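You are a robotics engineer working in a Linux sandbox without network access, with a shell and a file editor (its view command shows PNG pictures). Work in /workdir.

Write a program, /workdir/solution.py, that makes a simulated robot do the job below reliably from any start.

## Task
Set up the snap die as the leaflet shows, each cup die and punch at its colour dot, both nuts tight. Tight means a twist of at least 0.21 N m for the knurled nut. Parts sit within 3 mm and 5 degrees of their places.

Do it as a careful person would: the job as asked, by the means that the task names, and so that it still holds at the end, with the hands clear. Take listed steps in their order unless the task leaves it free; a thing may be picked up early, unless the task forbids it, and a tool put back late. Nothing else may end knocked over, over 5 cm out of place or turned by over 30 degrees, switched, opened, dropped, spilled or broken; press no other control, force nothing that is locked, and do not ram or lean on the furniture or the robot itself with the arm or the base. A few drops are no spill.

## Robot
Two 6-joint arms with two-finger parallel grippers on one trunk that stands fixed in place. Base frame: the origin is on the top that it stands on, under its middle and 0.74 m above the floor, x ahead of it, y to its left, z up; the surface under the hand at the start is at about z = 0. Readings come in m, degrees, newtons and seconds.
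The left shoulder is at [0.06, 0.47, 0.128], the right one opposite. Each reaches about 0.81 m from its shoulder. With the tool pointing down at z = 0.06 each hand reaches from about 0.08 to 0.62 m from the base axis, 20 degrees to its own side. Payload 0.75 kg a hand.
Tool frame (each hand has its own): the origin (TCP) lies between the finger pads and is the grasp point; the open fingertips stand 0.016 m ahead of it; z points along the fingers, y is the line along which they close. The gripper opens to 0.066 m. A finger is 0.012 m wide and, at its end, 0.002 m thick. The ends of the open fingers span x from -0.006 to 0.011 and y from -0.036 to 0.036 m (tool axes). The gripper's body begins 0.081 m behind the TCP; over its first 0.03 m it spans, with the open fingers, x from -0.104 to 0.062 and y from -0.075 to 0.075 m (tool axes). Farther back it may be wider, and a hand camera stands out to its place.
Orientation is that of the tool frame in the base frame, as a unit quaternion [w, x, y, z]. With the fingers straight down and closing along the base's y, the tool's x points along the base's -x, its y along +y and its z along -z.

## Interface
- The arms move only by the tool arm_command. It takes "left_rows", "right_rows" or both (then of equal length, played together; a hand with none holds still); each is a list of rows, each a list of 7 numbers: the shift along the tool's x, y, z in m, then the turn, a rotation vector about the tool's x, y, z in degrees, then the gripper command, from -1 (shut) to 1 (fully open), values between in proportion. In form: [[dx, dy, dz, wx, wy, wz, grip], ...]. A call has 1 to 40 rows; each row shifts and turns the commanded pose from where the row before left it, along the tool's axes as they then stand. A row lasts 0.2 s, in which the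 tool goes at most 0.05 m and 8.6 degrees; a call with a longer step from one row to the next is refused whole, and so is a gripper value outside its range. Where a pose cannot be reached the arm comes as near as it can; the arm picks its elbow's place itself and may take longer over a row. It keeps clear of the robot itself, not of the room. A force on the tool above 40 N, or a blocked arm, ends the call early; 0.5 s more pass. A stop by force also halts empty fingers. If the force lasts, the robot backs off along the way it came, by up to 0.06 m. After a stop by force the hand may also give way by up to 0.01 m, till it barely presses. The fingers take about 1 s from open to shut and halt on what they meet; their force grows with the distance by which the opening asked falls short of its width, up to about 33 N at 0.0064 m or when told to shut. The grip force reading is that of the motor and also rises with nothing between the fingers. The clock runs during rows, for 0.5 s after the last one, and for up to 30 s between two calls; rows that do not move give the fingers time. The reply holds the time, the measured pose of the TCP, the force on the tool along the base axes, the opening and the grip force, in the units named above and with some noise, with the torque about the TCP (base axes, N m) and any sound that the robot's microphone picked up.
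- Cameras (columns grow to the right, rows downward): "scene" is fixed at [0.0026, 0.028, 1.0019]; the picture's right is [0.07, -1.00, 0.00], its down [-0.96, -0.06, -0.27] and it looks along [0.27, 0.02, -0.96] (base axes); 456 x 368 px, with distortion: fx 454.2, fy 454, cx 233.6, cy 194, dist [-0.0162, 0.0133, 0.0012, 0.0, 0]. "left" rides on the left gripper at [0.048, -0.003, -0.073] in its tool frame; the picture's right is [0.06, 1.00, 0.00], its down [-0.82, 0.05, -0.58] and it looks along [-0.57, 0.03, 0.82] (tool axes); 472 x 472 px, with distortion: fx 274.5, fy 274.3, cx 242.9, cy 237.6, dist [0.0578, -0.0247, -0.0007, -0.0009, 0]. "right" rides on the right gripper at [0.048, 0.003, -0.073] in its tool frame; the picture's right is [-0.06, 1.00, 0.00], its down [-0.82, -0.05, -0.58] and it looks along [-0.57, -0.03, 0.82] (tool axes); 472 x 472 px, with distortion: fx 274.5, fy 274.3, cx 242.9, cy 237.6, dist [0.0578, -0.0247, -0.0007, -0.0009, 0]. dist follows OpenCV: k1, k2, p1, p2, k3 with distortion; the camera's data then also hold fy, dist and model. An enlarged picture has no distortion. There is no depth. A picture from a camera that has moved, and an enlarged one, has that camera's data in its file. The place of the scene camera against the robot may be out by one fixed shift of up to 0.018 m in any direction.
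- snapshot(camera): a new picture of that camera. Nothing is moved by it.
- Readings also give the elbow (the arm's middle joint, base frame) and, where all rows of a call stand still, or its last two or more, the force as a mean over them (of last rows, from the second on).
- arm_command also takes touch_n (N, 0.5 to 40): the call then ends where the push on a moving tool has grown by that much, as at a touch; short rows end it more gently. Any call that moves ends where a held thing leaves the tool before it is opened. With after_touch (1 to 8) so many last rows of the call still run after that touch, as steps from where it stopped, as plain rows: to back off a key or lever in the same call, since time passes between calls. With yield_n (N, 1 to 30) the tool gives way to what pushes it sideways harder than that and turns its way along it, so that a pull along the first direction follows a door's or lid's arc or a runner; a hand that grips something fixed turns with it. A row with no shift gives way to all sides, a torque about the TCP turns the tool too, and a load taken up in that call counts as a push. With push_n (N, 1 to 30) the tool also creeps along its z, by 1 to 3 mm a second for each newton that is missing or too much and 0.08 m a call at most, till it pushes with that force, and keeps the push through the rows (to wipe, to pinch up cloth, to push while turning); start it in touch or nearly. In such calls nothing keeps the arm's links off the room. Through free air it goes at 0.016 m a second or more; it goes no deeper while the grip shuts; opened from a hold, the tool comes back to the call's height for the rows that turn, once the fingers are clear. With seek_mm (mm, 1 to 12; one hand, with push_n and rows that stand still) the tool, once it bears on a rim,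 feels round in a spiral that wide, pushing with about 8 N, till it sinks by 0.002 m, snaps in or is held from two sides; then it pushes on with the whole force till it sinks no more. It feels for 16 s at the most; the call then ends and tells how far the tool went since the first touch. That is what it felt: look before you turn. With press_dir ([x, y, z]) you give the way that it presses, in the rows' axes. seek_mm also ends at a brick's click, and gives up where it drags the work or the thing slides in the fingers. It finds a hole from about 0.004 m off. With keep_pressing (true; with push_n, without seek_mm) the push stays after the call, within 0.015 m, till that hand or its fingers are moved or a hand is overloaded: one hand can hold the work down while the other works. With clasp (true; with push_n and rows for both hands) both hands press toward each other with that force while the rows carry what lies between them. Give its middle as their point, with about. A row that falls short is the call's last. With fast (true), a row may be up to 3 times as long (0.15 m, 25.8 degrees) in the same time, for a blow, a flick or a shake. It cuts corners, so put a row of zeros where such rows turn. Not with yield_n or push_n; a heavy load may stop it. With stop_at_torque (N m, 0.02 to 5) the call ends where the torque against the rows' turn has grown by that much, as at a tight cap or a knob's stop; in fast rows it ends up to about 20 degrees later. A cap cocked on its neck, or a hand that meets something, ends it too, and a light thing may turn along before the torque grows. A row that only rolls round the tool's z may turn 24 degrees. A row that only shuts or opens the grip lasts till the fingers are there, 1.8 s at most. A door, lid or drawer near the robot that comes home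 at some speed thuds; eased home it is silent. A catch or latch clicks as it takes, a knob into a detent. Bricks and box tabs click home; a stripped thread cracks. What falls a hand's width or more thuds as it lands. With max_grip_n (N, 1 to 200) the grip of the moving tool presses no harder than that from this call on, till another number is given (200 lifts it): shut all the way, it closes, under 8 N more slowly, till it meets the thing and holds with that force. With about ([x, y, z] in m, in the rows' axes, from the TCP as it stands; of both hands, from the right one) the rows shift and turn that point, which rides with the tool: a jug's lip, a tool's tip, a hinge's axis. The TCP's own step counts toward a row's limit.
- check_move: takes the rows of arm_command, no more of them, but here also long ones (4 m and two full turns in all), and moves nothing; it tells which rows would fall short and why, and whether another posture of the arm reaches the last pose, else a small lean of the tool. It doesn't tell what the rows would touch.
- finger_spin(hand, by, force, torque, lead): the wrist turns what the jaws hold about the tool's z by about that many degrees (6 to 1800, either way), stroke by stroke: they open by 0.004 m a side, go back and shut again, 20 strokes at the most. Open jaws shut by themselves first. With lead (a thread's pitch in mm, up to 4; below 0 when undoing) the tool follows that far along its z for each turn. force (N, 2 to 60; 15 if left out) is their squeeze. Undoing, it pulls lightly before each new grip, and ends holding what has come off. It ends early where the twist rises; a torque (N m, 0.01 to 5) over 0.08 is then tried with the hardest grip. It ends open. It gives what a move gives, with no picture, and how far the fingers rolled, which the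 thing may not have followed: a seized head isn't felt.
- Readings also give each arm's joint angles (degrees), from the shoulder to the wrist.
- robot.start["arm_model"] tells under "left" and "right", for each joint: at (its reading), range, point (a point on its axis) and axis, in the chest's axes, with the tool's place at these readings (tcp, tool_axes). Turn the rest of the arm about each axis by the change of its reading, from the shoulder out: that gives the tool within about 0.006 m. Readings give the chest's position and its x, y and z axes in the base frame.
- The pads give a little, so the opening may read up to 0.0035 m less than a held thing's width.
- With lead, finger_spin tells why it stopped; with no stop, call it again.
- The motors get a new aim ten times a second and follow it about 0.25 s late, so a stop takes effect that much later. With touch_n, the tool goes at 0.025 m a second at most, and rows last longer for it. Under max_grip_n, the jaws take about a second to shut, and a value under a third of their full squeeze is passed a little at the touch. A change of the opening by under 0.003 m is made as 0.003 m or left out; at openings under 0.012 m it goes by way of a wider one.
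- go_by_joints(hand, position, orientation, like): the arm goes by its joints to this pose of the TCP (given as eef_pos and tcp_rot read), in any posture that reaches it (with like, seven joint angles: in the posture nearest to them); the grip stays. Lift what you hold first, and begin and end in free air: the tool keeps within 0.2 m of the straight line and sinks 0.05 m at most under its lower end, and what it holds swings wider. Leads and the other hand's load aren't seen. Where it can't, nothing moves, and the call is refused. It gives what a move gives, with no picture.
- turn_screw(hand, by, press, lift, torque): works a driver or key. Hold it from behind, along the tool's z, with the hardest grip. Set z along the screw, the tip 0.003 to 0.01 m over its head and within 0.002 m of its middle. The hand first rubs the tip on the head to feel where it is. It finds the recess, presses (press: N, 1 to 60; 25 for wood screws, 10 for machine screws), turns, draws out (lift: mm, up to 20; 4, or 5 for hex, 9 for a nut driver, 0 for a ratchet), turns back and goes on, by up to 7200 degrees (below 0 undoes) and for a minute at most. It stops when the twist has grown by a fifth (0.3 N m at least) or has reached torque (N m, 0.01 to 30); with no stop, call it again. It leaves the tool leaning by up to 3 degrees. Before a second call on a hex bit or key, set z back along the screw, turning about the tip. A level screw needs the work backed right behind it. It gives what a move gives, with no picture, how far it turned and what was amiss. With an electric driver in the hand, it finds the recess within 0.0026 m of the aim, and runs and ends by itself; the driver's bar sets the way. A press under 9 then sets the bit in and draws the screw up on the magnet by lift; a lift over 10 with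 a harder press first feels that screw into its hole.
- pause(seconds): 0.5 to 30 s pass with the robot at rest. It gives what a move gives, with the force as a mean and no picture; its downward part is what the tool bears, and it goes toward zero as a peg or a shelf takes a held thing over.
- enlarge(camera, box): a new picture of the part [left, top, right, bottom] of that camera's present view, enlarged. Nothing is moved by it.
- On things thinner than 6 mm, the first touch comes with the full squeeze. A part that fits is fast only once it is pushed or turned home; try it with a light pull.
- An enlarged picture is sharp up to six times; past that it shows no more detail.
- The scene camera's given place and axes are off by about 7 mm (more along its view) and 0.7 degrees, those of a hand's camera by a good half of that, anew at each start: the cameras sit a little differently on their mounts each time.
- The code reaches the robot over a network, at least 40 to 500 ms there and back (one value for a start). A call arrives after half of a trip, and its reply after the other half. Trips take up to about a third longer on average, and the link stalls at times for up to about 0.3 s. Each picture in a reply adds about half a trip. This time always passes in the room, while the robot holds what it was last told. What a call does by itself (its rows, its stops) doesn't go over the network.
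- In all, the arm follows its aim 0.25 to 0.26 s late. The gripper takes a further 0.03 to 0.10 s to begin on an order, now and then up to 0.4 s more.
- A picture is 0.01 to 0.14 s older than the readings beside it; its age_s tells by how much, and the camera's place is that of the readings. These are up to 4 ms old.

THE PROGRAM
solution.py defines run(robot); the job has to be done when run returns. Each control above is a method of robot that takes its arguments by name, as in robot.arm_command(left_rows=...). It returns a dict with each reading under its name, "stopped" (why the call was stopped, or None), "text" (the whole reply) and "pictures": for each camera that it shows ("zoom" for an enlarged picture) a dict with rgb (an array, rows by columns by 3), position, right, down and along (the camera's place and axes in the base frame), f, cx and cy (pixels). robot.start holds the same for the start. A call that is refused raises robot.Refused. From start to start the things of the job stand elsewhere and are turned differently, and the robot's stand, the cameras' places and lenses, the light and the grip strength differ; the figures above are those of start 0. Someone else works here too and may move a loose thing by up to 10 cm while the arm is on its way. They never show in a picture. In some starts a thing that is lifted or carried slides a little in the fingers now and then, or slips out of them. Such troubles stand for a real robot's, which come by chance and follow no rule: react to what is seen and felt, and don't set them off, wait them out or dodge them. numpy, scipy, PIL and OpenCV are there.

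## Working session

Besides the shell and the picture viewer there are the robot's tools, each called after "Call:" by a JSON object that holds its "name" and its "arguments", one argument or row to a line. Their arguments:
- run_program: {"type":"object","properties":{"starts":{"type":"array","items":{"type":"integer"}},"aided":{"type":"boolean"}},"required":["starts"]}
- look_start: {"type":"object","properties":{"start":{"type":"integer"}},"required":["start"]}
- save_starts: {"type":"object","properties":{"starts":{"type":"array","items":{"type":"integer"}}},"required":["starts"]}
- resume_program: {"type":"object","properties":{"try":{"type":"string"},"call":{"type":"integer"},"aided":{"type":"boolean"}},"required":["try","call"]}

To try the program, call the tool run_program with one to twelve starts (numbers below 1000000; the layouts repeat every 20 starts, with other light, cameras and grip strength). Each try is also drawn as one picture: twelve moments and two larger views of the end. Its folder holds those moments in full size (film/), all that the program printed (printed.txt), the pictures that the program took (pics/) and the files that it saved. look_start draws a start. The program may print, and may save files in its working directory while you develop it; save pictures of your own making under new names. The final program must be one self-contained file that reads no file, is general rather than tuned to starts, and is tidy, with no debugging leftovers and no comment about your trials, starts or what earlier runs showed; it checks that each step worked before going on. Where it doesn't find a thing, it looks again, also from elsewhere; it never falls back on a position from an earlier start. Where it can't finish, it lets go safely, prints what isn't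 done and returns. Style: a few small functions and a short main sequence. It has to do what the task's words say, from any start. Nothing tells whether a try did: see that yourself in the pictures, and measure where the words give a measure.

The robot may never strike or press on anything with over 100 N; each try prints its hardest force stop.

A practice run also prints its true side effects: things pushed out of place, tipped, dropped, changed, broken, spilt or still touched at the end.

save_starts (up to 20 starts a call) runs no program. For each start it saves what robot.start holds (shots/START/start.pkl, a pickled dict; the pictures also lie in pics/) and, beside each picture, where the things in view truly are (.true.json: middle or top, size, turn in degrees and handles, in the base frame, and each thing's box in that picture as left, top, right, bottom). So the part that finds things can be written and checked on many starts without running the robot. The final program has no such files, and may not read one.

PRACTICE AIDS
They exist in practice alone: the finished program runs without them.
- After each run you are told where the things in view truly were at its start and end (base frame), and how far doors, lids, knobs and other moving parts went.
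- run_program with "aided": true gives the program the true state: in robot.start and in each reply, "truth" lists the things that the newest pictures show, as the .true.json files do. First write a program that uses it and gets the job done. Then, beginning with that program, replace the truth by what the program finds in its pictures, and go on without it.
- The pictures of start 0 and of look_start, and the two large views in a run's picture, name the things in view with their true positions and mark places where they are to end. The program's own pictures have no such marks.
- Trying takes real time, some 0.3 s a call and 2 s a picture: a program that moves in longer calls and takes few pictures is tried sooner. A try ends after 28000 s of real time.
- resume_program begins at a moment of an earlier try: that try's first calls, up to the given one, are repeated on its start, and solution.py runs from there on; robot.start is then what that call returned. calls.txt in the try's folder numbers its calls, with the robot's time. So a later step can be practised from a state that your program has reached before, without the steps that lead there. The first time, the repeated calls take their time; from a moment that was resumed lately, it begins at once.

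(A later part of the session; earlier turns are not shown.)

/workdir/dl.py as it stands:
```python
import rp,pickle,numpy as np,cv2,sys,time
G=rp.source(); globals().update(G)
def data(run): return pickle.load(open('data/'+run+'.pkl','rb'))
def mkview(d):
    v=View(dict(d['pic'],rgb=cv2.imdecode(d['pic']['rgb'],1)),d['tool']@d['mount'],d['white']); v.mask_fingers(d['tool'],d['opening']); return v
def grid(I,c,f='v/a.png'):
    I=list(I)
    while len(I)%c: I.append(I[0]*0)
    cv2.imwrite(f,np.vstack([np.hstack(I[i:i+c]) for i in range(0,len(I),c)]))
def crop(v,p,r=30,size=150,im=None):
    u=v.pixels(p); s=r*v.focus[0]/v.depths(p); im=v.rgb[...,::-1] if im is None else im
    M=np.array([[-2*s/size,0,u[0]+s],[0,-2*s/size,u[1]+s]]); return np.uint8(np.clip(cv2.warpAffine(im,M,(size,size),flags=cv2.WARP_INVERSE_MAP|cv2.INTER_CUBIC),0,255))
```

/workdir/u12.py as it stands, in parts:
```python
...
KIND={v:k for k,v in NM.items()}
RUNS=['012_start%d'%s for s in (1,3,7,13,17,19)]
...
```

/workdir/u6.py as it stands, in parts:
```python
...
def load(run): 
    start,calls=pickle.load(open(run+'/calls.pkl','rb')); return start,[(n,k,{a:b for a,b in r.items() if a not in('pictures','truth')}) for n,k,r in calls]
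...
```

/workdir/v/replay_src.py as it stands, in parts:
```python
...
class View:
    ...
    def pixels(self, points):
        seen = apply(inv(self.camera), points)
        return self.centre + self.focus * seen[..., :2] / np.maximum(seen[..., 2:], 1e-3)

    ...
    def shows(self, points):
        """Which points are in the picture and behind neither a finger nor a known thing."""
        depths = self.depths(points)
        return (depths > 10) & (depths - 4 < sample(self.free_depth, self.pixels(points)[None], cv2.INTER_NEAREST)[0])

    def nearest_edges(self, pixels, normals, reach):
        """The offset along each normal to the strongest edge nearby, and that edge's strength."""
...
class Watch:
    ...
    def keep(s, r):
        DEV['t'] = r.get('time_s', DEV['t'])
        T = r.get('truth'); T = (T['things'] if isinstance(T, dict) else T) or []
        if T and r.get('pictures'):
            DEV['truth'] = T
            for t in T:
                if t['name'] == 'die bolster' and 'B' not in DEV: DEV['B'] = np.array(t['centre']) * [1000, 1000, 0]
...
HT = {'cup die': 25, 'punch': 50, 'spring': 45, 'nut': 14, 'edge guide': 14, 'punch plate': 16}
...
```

View /workdir/v/a.png

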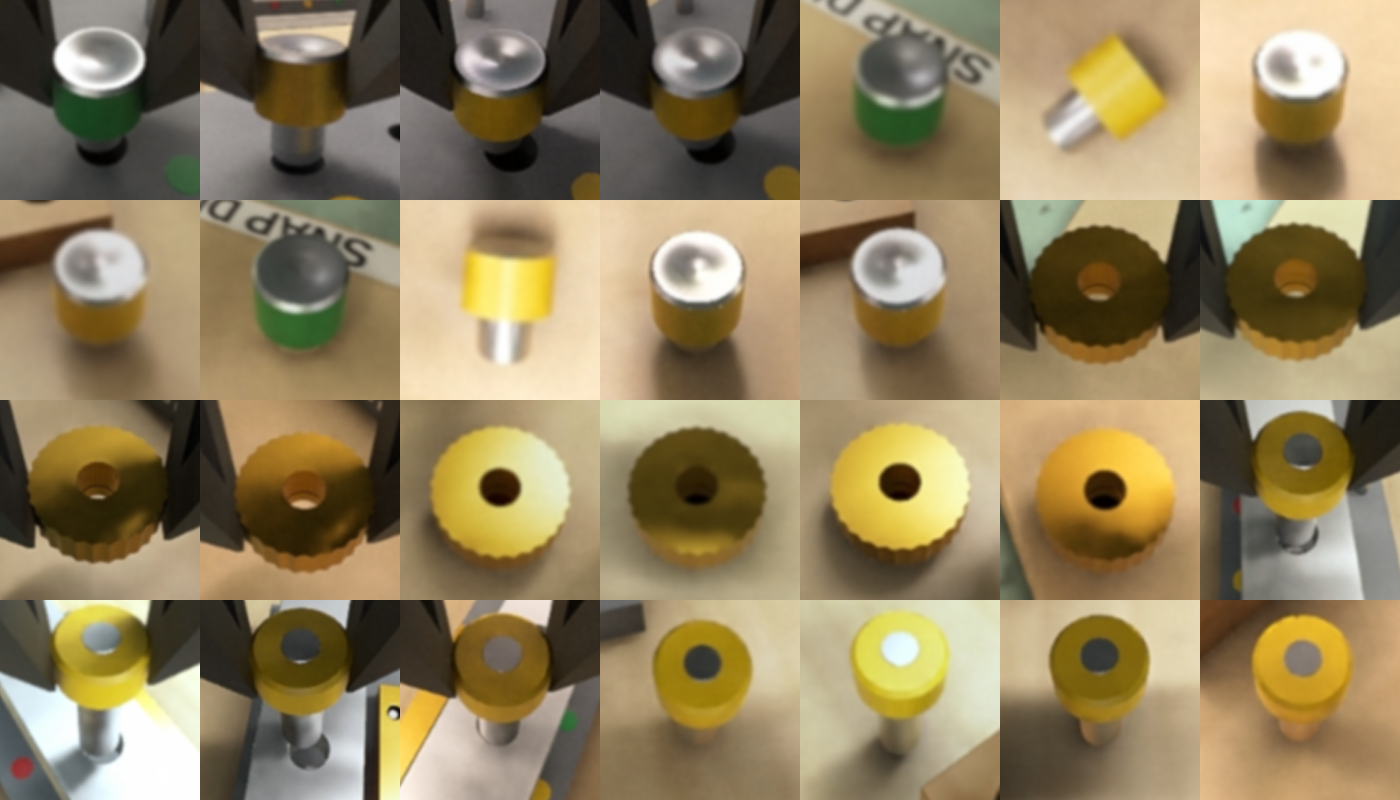

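```bash
cd /workdir && cat > u16.py <<'E'
from u12 import *
np.set_printoptions(precision=2,suppress=True,linewidth=200)
def ring(r,z,eye,part,n=16):
    a0=np.arctan2(eye[1],eye[0]); a={'near':np.linspace(-1.2,1.2,n),'far':np.pi+np.linspace(-1.3,1.3,n),'all':np.linspace(0,6.28,2*n,endpoint=False),'tip':np.linspace(-.9,.9,n//2)}[part]+a0
    u=np.c_[np.cos(a),np.sin(a),0*a]; return r*u+(0,0,z),np.cross(u,(0,0,1))
def sil(r,z0,z1,eye,n=5):
    a=np.arctan2(eye[1],eye[0])+np.array([1,-1])*np.arccos(min(1,r/norm(eye[:2]))); z=np.linspace(z0,z1,n+2)[1:-1]
    P=np.array([(r*np.cos(b),r*np.sin(b),h) for b in a for h in z]); return P,np.tile([0,0,1.],(len(P),1))
SP={'cup die':(dict(r=10,zb=11,zt=23.7,r2=9,H=25),lambda D,e:[ring(D['r'],D['zb'],e,'near'),ring(D['r'],D['zt'],e,'near'),sil(D['r'],D['zb'],D['zt'],e),ring(D['r2'],25,e,'far')]),
 'snap punch':(dict(r=11,zb=39,zt=48.5,r2=9.5,rd=4,rs=6,zf=.7),lambda D,e:[ring(D['r'],D['zb'],e,'near'),sil(D['r'],D['zb'],D['zt'],e,3),ring(D['r2'],50,e,'far'),ring(D['rd'],50,e,'all',8),ring(6,D['zf'],e,'tip'),sil(D['rs'],2,10,e,3)]),
 'knurled nut':(dict(r=14.2,zb=4,rh=4.45,rb=14.2),lambda D,e:[ring(D['r'],14,e,'all'),ring(D['rb'],D['zb'],e,'near'),ring(D['rh'],14,e,'all',8)]),
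 'die spring':(dict(r=9.9,rh=6.8,zt=44.5,zb=.5),lambda D,e:[ring(D['r'],D['zt'],e,'far'),ring(D['rh'],44.6,e,'all'),sil(9.9,2,42,e,10),ring(9.9,D['zb'],e,'near')])}
for name,(D0,f) in SP.items():
    O=[]
    for rn in RUNS:
        for d in data(rn):
            if d['tag'] not in('track','inspect'): continue
            v=None
            for t in d['truth']:
                if t['name']==name and t['tilt']==0 and norm(t['c']-(d['tool']@d['mount'])[:3,3])<190:
                    v=v or mkview(d); c=t['c']-(0,0,HT[KIND[name]]/2); c[2]=9 if abs(c[2]-9)<1.1 else 0 if abs(c[2])<1.1 else np.nan
                    if c[2]==c[2] and v.shows(c+np.array([(12,12,10),(-12,12,10),(12,-12,10),(-12,-12,10),(0,0,HT[KIND[name]])])).all(): O.append([v,c.copy(),c.copy()])
    K=list(D0); x=np.array([D0[k] for k in K],float)
    def pts(x,o):
        P,T=map(np.vstack,zip(*f(dict(zip(K,x)),o[0].camera[:3,3]-o[1]))); return P+o[1],T
    for reach in (4,3,2,2,2,2):
        A=np.diag(np.ones(len(K))*.5); b=-.5*(x-[D0[k] for k in K]); keep=[]
        for o in O:
            v=o[0]; P,T=pts(x,o); u=v.pixels(P); t=v.pixels(P+.01*T)-u; n=t[:,::-1]*(1,-1)/norm(t,axis=1,keepdims=True)
            off,s=v.nearest_edges(u,n,reach); w=np.clip(s/.06-.25,0,1)/(1+(off/(reach*.3))**2)
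            Jd=np.array([((v.pixels(pts(x+.01*e,o)[0])-u)*n).sum(1)/.01 for e in np.eye(len(K))]).T
            Jp=np.array([((v.pixels(P+.01*e)-u)*n).sum(1)/.01 for e in np.eye(3)[:2]]).T
            Hi=inv(Jp.T@(Jp*w[:,None])+1e-3*np.eye(2)); M=Hi@(Jp*w[:,None]).T; Jr=Jd-Jp@(M@Jd)
            A+=Jr.T@(Jr*w[:,None]); b+=Jr.T@(w*(off-Jp@(M@off))); keep.append((M,off,Jd))
        dx=np.linalg.solve(A,b); x+=dx
        for o,(M,off,Jd) in zip(O,keep): o[1][:2]+=M@(off-Jd@dx)
    E=[]
    for v,c,c0 in O:
        r=(c0-v.camera[:3,3])[:2]; r/=norm(r); E.append(((c-c0)[:2]@r,(c-c0)[:2]@r[::-1]*0+np.cross(np.r_[r,0],c-c0)[2]))
    print(name,len(O),dict(zip(K,x.round(2).tolist())),'bias',np.median(E,0),'sd',np.std(E,0))
E
python u16.py
```

```text
cup die 32 {'r': 9.8, 'zb': 10.75, 'zt': 23.29, 'r2': 9.14, 'H': 25.0} bias [0.03 0.32] sd [0.57 0.3 ]
snap punch 39 {'r': 10.68, 'zb': 39.93, 'zt': 48.5, 'r2': 10.67, 'rd': 4.12, 'rs': 5.91, 'zf': 2.45} bias [ 0.04 -0.01] sd [0.64 0.36]
knurled nut 51 {'r': 14.34, 'zb': 5.05, 'rh': 4.03, 'rb': 14.21} bias [-0.    0.05] sd [0.46 0.49]
die spring 24 {'r': 10.37, 'rh': 6.84, 'zt': 44.46, 'zb': 0.4} bias [0.1  0.32] sd [0.56 0.41]
```

```bash
cd /workdir && for s in 1 3 7 13 17 19; do echo "--- $s"; awk '/== nut/{f=1} f' runs/012_start$s/log.txt | grep -E "lower|seek|spin|seated|TROUBLE" | sed -e 's/the \(left\|right\) //g' -e 's/stopped in row//' | cut -c1-250 | head -14; done; python - <<'E'
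import pickle
st,calls=pickle.load(open('/workdir/runs/012_start1/calls.pkl','rb'))
print(st['arm_model']['left']['range'])
for n,k,r in calls:
    if r.get('stopped') and 'touch_n' in k: print(r['stopped']); break
for n,k,r in calls:
    if n=='finger_spin': print(r['text'][-700:]); break
E
```

```text
--- 1
286/540 TROUBLE it slipped out of the fingers
306/575 lower 7.38  3 (right hand): the force on the tool changed by as much as was asked; the commanded pose now lies on the row's line, as far along as the tool got [-100.0 0.9 8.6] [1.1 1.1 2.6]
329/616 lower 18  5 (left hand): the force on the tool changed by as much as was asked; the commanded pose now lies on the row's line, as far along as the tool got [-7.6 85.1 97.2] [-1.2 1.4 2.6]
330/677 spin [-10.0 87.6 99.0] None fingers rolled: 900.0 / strokes: 7
331/752 spin [-10.4 86.6 97.0] None fingers rolled: 910.0 / strokes: 6
332/845 spin [-7.4 87.0 90.3] the twist at the wrist rose to the torque asked for fingers rolled: 395.0 / strokes: 6 / stopped: the twist at the wrist rose to the torque asked for
337/850 seated 0.88 0.81 [-1.5 -0.0 -2.1 0.1 -0.3 -0.0] E(0.0 0.0 0.0) t0:0
360/894 lower 18  5 (right hand): the force on the tool changed by as much as was asked; the commanded pose now lies on the row's line, as far along as the tool got [-7.9 -84.4 98.1] [-1.4 -1.3 -1.5]
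361/957 spin [-8.8 -86.5 91.2] None fingers rolled: 1070.0 / strokes: 7
362/1019 spin [-8.7 -86.3 85.9] None fingers rolled: 900.0 / strokes: 6
363/1060 spin [-7.7 -84.8 89.4] the twist at the wrist rose to the torque asked for fingers rolled: 200.0 / strokes: 5 / stopped: the twist at the wrist rose to the torque asked for
368/1065 seated 0.78 0.31 [0.2 -0.1 -0.7 0.0 -2.2 -0.0] E(0.0 0.0 0.0) t0:0
--- 3
333/704 lower 7.18  3 (right hand): the force on the tool changed by as much as was asked; the commanded pose now lies on the row's line, as far along as the tool got [-99.4 -0.4 8.5] [0.4 1.0 1.6]
357/749 lower 18  4 (left hand): the force on the tool changed by as much as was asked; the commanded pose now lies on the row's line, as far along as the tool got [-9.9 85.4 104.8] [-3.1 6.2 -2.2]
358/777 spin [-13.9 84.5 106.0] the grip shut on nothing heard: thud / stops so far: 2, the hardest at 43 N / fingers rolled: 180.0 / strokes: 2 / stopped: the grip shut on nothing
363/782 seated 0.14 0.00 [0.1 0.3 -3.6 -0.1 -0.1 -0.0] E(198.0 -120.0 85.0) t0:90
384/820 lower 18  5 (right hand): the force on the tool changed by as much as was asked; the commanded pose now lies on the row's line, as far along as the tool got [-8.6 -84.4 97.1] [0.4 -0.3 1.1]
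385/881 spin [-8.9 -86.5 94.8] None stops so far: 2, the hardest at 43 N / fingers rolled: 1080.0 / strokes: 7
386/941 spin [-8.9 -87.6 93.1] None stops so far: 2, the hardest at 43 N / fingers rolled: 900.0 / strokes: 6
387/996 spin [-8.0 -85.7 91.1] the twist at the wrist rose to the torque asked for stops so far: 2, the hardest at 43 N / fingers rolled: 231.0 / strokes: 5 / stopped: the twist at the wrist rose to the torque asked for
392/1001 seated 0.66 0.35 [-0.4 -0.0 -1.5 0.6 -1.1 0.0] E(5.0 0.0 0.0) t0:0
--- 7
292/602 lower 7.47  3 (right hand): the force on the tool changed by as much as was asked; the commanded pose now lies on the row's line, as far along as the tool got [-100.3 -0.8 8.6] [-0.1 0.3 1.0]
316/647 lower 18  5 (left hand): the force on the tool changed by as much as was asked; the commanded pose now lies on the row's line, as far along as the tool got [-7.3 84.5 97.7] [0.5 -0.6 2.0]
317/712 spin [-12.0 86.5 91.8] None fingers rolled: 900.0 / strokes: 6
318/781 spin [-10.3 86.1 95.5] None fingers rolled: 531.0 / strokes: 7
319/848 spin [-10.3 87.2 95.1] None fingers rolled: 361.0 / strokes: 4
320/919 spin [1.1 79.3 102.6] it turns too hard, or the strokes slip, at about 0.31 N m fingers rolled: 381.0 / strokes: 7 / stopped: it turns too hard, or the strokes slip, at about 0.31 N m
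325/924 seated 0.86 0.80 [-0.7 0.4 -1.1 -0.2 -0.1 -0.0] E(3.0 -1.0 0.0) t0:0
349/972 lower 18  5 (right hand): the force on the tool changed by as much as was asked; the commanded pose now lies on the row's line, as far along as the tool got [-7.7 -84.6 98.4] [-0.9 -1.9 -0.5]
350/1035 spin [-8.7 -86.6 91.1] None fingers rolled: 1080.0 / strokes: 7
351/1096 spin [-8.5 -86.2 89.8] None fingers rolled: 900.0 / strokes: 6
352/1138 spin [-6.5 -85.3 91.3] the twist at the wrist rose to the torque asked for fingers rolled: 225.0 / strokes: 4 / stopped: the twist at the wrist rose to the torque asked for
357/1144 seated 0.78 0.62 [0.3 -0.2 -0.4 -0.3 -0.5 -0.0] E(1.0 0.0 0.0) t0:0
--- 13
303/619 TROUBLE the grip missed
321/651 lower 6.90 None [-100.1 0.4 8.8] [-0.6 1.6 1.2]
344/694 lower 18  4 (left hand): the force on the tool changed by as much as was asked; the commanded pose now lies on the row's line, as far along as the tool got [-7.3 85.4 97.9] [-1.3 4.0 -2.9]
345/741 spin [-12.8 85.2 106.7] the grip shut on nothing fingers rolled: 240.0 / strokes: 4 / stopped: the grip shut on nothing
350/747 seated 0.88 0.78 [-1.1 0.6 5.5 -0.6 0.4 -0.0] E(0.0 0.0 -7.0) t0:0
367/781 lower 18  5 (right hand): the force on the tool changed by as much as was asked; the commanded pose now lies on the row's line, as far along as the tool got [-7.4 -85.7 97.9] [-1.5 -2.9 -3.5]
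368/843 spin [-8.6 -86.0 96.1] None fingers rolled: 980.0 / strokes: 6
369/904 spin [-9.4 -86.6 93.7] None fingers rolled: 900.0 / strokes: 6
370/964 spin [-6.1 -85.0 98.5] the twist at the wrist rose to the torque asked for fingers rolled: 461.0 / strokes: 5 / stopped: the twist at the wrist rose to the torque asked for
375/969 seated 0.84 0.61 [0.2 -0.2 -1.4 0.2 -0.9 0.0] E(0.0 0.0 0.0) t0:0
--- 17
311/574 lower 6.98 None [-99.5 0.7 8.8] [0.8 1.4 1.0]
334/613 lower 18  5 (left hand): the force on the tool changed by as much as was asked; the commanded pose now lies on the row's line, as far along as the tool got [-7.6 85.5 97.5] [-1.5 2.9 -5.0]
335/680 spin [-10.3 87.0 105.1] None fingers rolled: 541.0 / strokes: 8
336/752 spin [-10.8 87.7 101.3] None fingers rolled: 730.0 / strokes: 5
337/824 spin [-8.7 83.7 104.8] the grip shut on nothing fingers rolled: 463.0 / strokes: 4 / stopped: the grip shut on nothing
342/829 seated 0.85 0.80 [-0.6 -0.1 -0.3 -0.8 0.8 -0.0] E(0.0 0.0 -2.0) t0:0
361/861 lower 18  4 (right hand): the force on the tool changed by as much as was asked; the commanded pose now lies on the row's line, as far along as the tool got [-6.7 -85.0 103.7] [-0.8 -1.8 -1.1]
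362/883 spin [-6.4 -87.8 105.7] the grip shut on nothing heard: thud / fingers rolled: 180.0 / strokes: 2 / stopped: the grip shut on nothing
367/888 seated 0.18 0.00 [-0.2 -0.1 -2.5 0.6 -0.3 0.0] E(-20.0 91.0 83.0) t0:0
--- 19
318/609 lower 8.53  3 (right hand): the force on the tool changed by as much as was asked; the commanded pose now lies on the row's line, as far along as the tool got [-100.1 -1.3 9.1] [1.0 1.9 1.9]
344/654 lower 18  5 (left hand): the force on the tool changed by as much as was asked; the commanded pose now lies on the row's line, as far along as the tool got [-7.1 85.4 97.3] [1.0 -1.5 2.7]
345/715 spin [-7.4 85.6 92.8] None fingers rolled: 900.0 / strokes: 6
346/794 spin [-10.0 88.7 90.4] None fingers rolled: 720.0 / strokes: 5
347/858 spin [-8.3 87.4 88.6] None fingers rolled: 284.0 / strokes: 6
348/889 spin [12.3 92.2 83.6] the grip shut on nothing fingers rolled: 180.0 / strokes: 2 / stopped: the grip shut on nothing
353/894 seated 0.83 0.77 [-1.3 0.2 -1.4 -0.4 -0.2 -0.0] E(0.0 0.0 0.0) t0:0
375/933 lower 18  5 (right hand): the force on the tool changed by as much as was asked; the commanded pose now lies on the row's line, as far along as the tool got [-7.9 -84.1 98.4] [1.0 2.2 3.8]
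376/996 spin [-8.1 -87.2 97.8] None fingers rolled: 1070.0 / strokes: 7
377/1057 spin [-8.0 -87.8 94.8] None fingers rolled: 900.0 / strokes: 6
378/1103 spin [-7.6 -84.8 95.8] the twist at the wrist rose to the torque asked for fingers rolled: 236.0 / strokes: 5 / stopped: the twist at the wrist rose to the torque asked for
383/1108 seated 0.87 0.78 [-0.0 0.9 -1.1 0.4 -0.3 -0.0] E(0.0 0.0 0.0) t0:0
[[-175.0, 175.0], [-104.0, 70.0], [0.0, 0.0], [2.0, 178.0], [-175.0, 175.0], [-105.0, 126.0], [-175.0, 175.0]]
stopped in row 8 (right hand): the force on the tool changed by as much as was asked; the commanded pose now lies on the row's line, as far along as the tool got
t_mean force: [1.27, -2.42, 0.1]
left_ft_torque: [-0.01, 0.04, -0.03]
left_grip_width: 0.0418
left_gripper_force: 0.1
left_joint angles: [60.4, 30.1, 0.0, 67.4, 1.3, 82.8, -144.2]
left_elbow: [0.16, 0.2939, 0.3582]
right_eef_pos: [0.2211, -0.4111, 0.2017]
right_tcp_rot: [0.008, -0.233, 0.971, 0.05]
right_wrist_force: [0.4, -0.5, -0.8]
right_mean force: [0.11, -0.13, 0.03]
right_ft_torque: [-0.02, 0.01, -0.01]
right_grip_width: 0.0657
right_gripper_force: 0.1
right_joint angles: [13.4, -36.9, 0.0, 127.6, 5.7, 88.5, -13.8]
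right_elbow: [-0.0691, -0.501, 0.4038]
chest position: [0.0001, -0.0, 0.128]
chest axes: [[1.0, 0.0, 0.0], [0.0, 1.0, 0.0], [0.0, 0.0, 1.0]]
fingers rolled: 900.0
strokes: 7
```

```bash
cd /workdir && cat > u17.py <<'E'
from u12 import *
I=[]
for rn,idx in (('012_start1',(187,237,322)),('012_start3',(122,204,152))):
  for d in data(rn):
    if d['i'] in idx: v=mkview(d); im=np.uint8(v.rgb[...,::-1]); im[v.free_depth==0]//=2; I.append(im[::-1,::-1]); print(d['tool'][:3,3].round(),d['tool'][:3,0].round(2))
grid(I,3)
E
python u17.py
```

```text
[-11.   2. 144.] [ 0.  -1.  -0.2]
[ -6. -30. 153.] [-0.6 -0.8  0. ]
[ -5.  84. 146.] [-0.9  0.5 -0. ]
[27.  5. 66.] [-0. -1.  0.]
[ -4.  82. 155.] [-0.6  0.8 -0.1]
[ -7.   2. 147.] [-0.   1.  -0.3]
```

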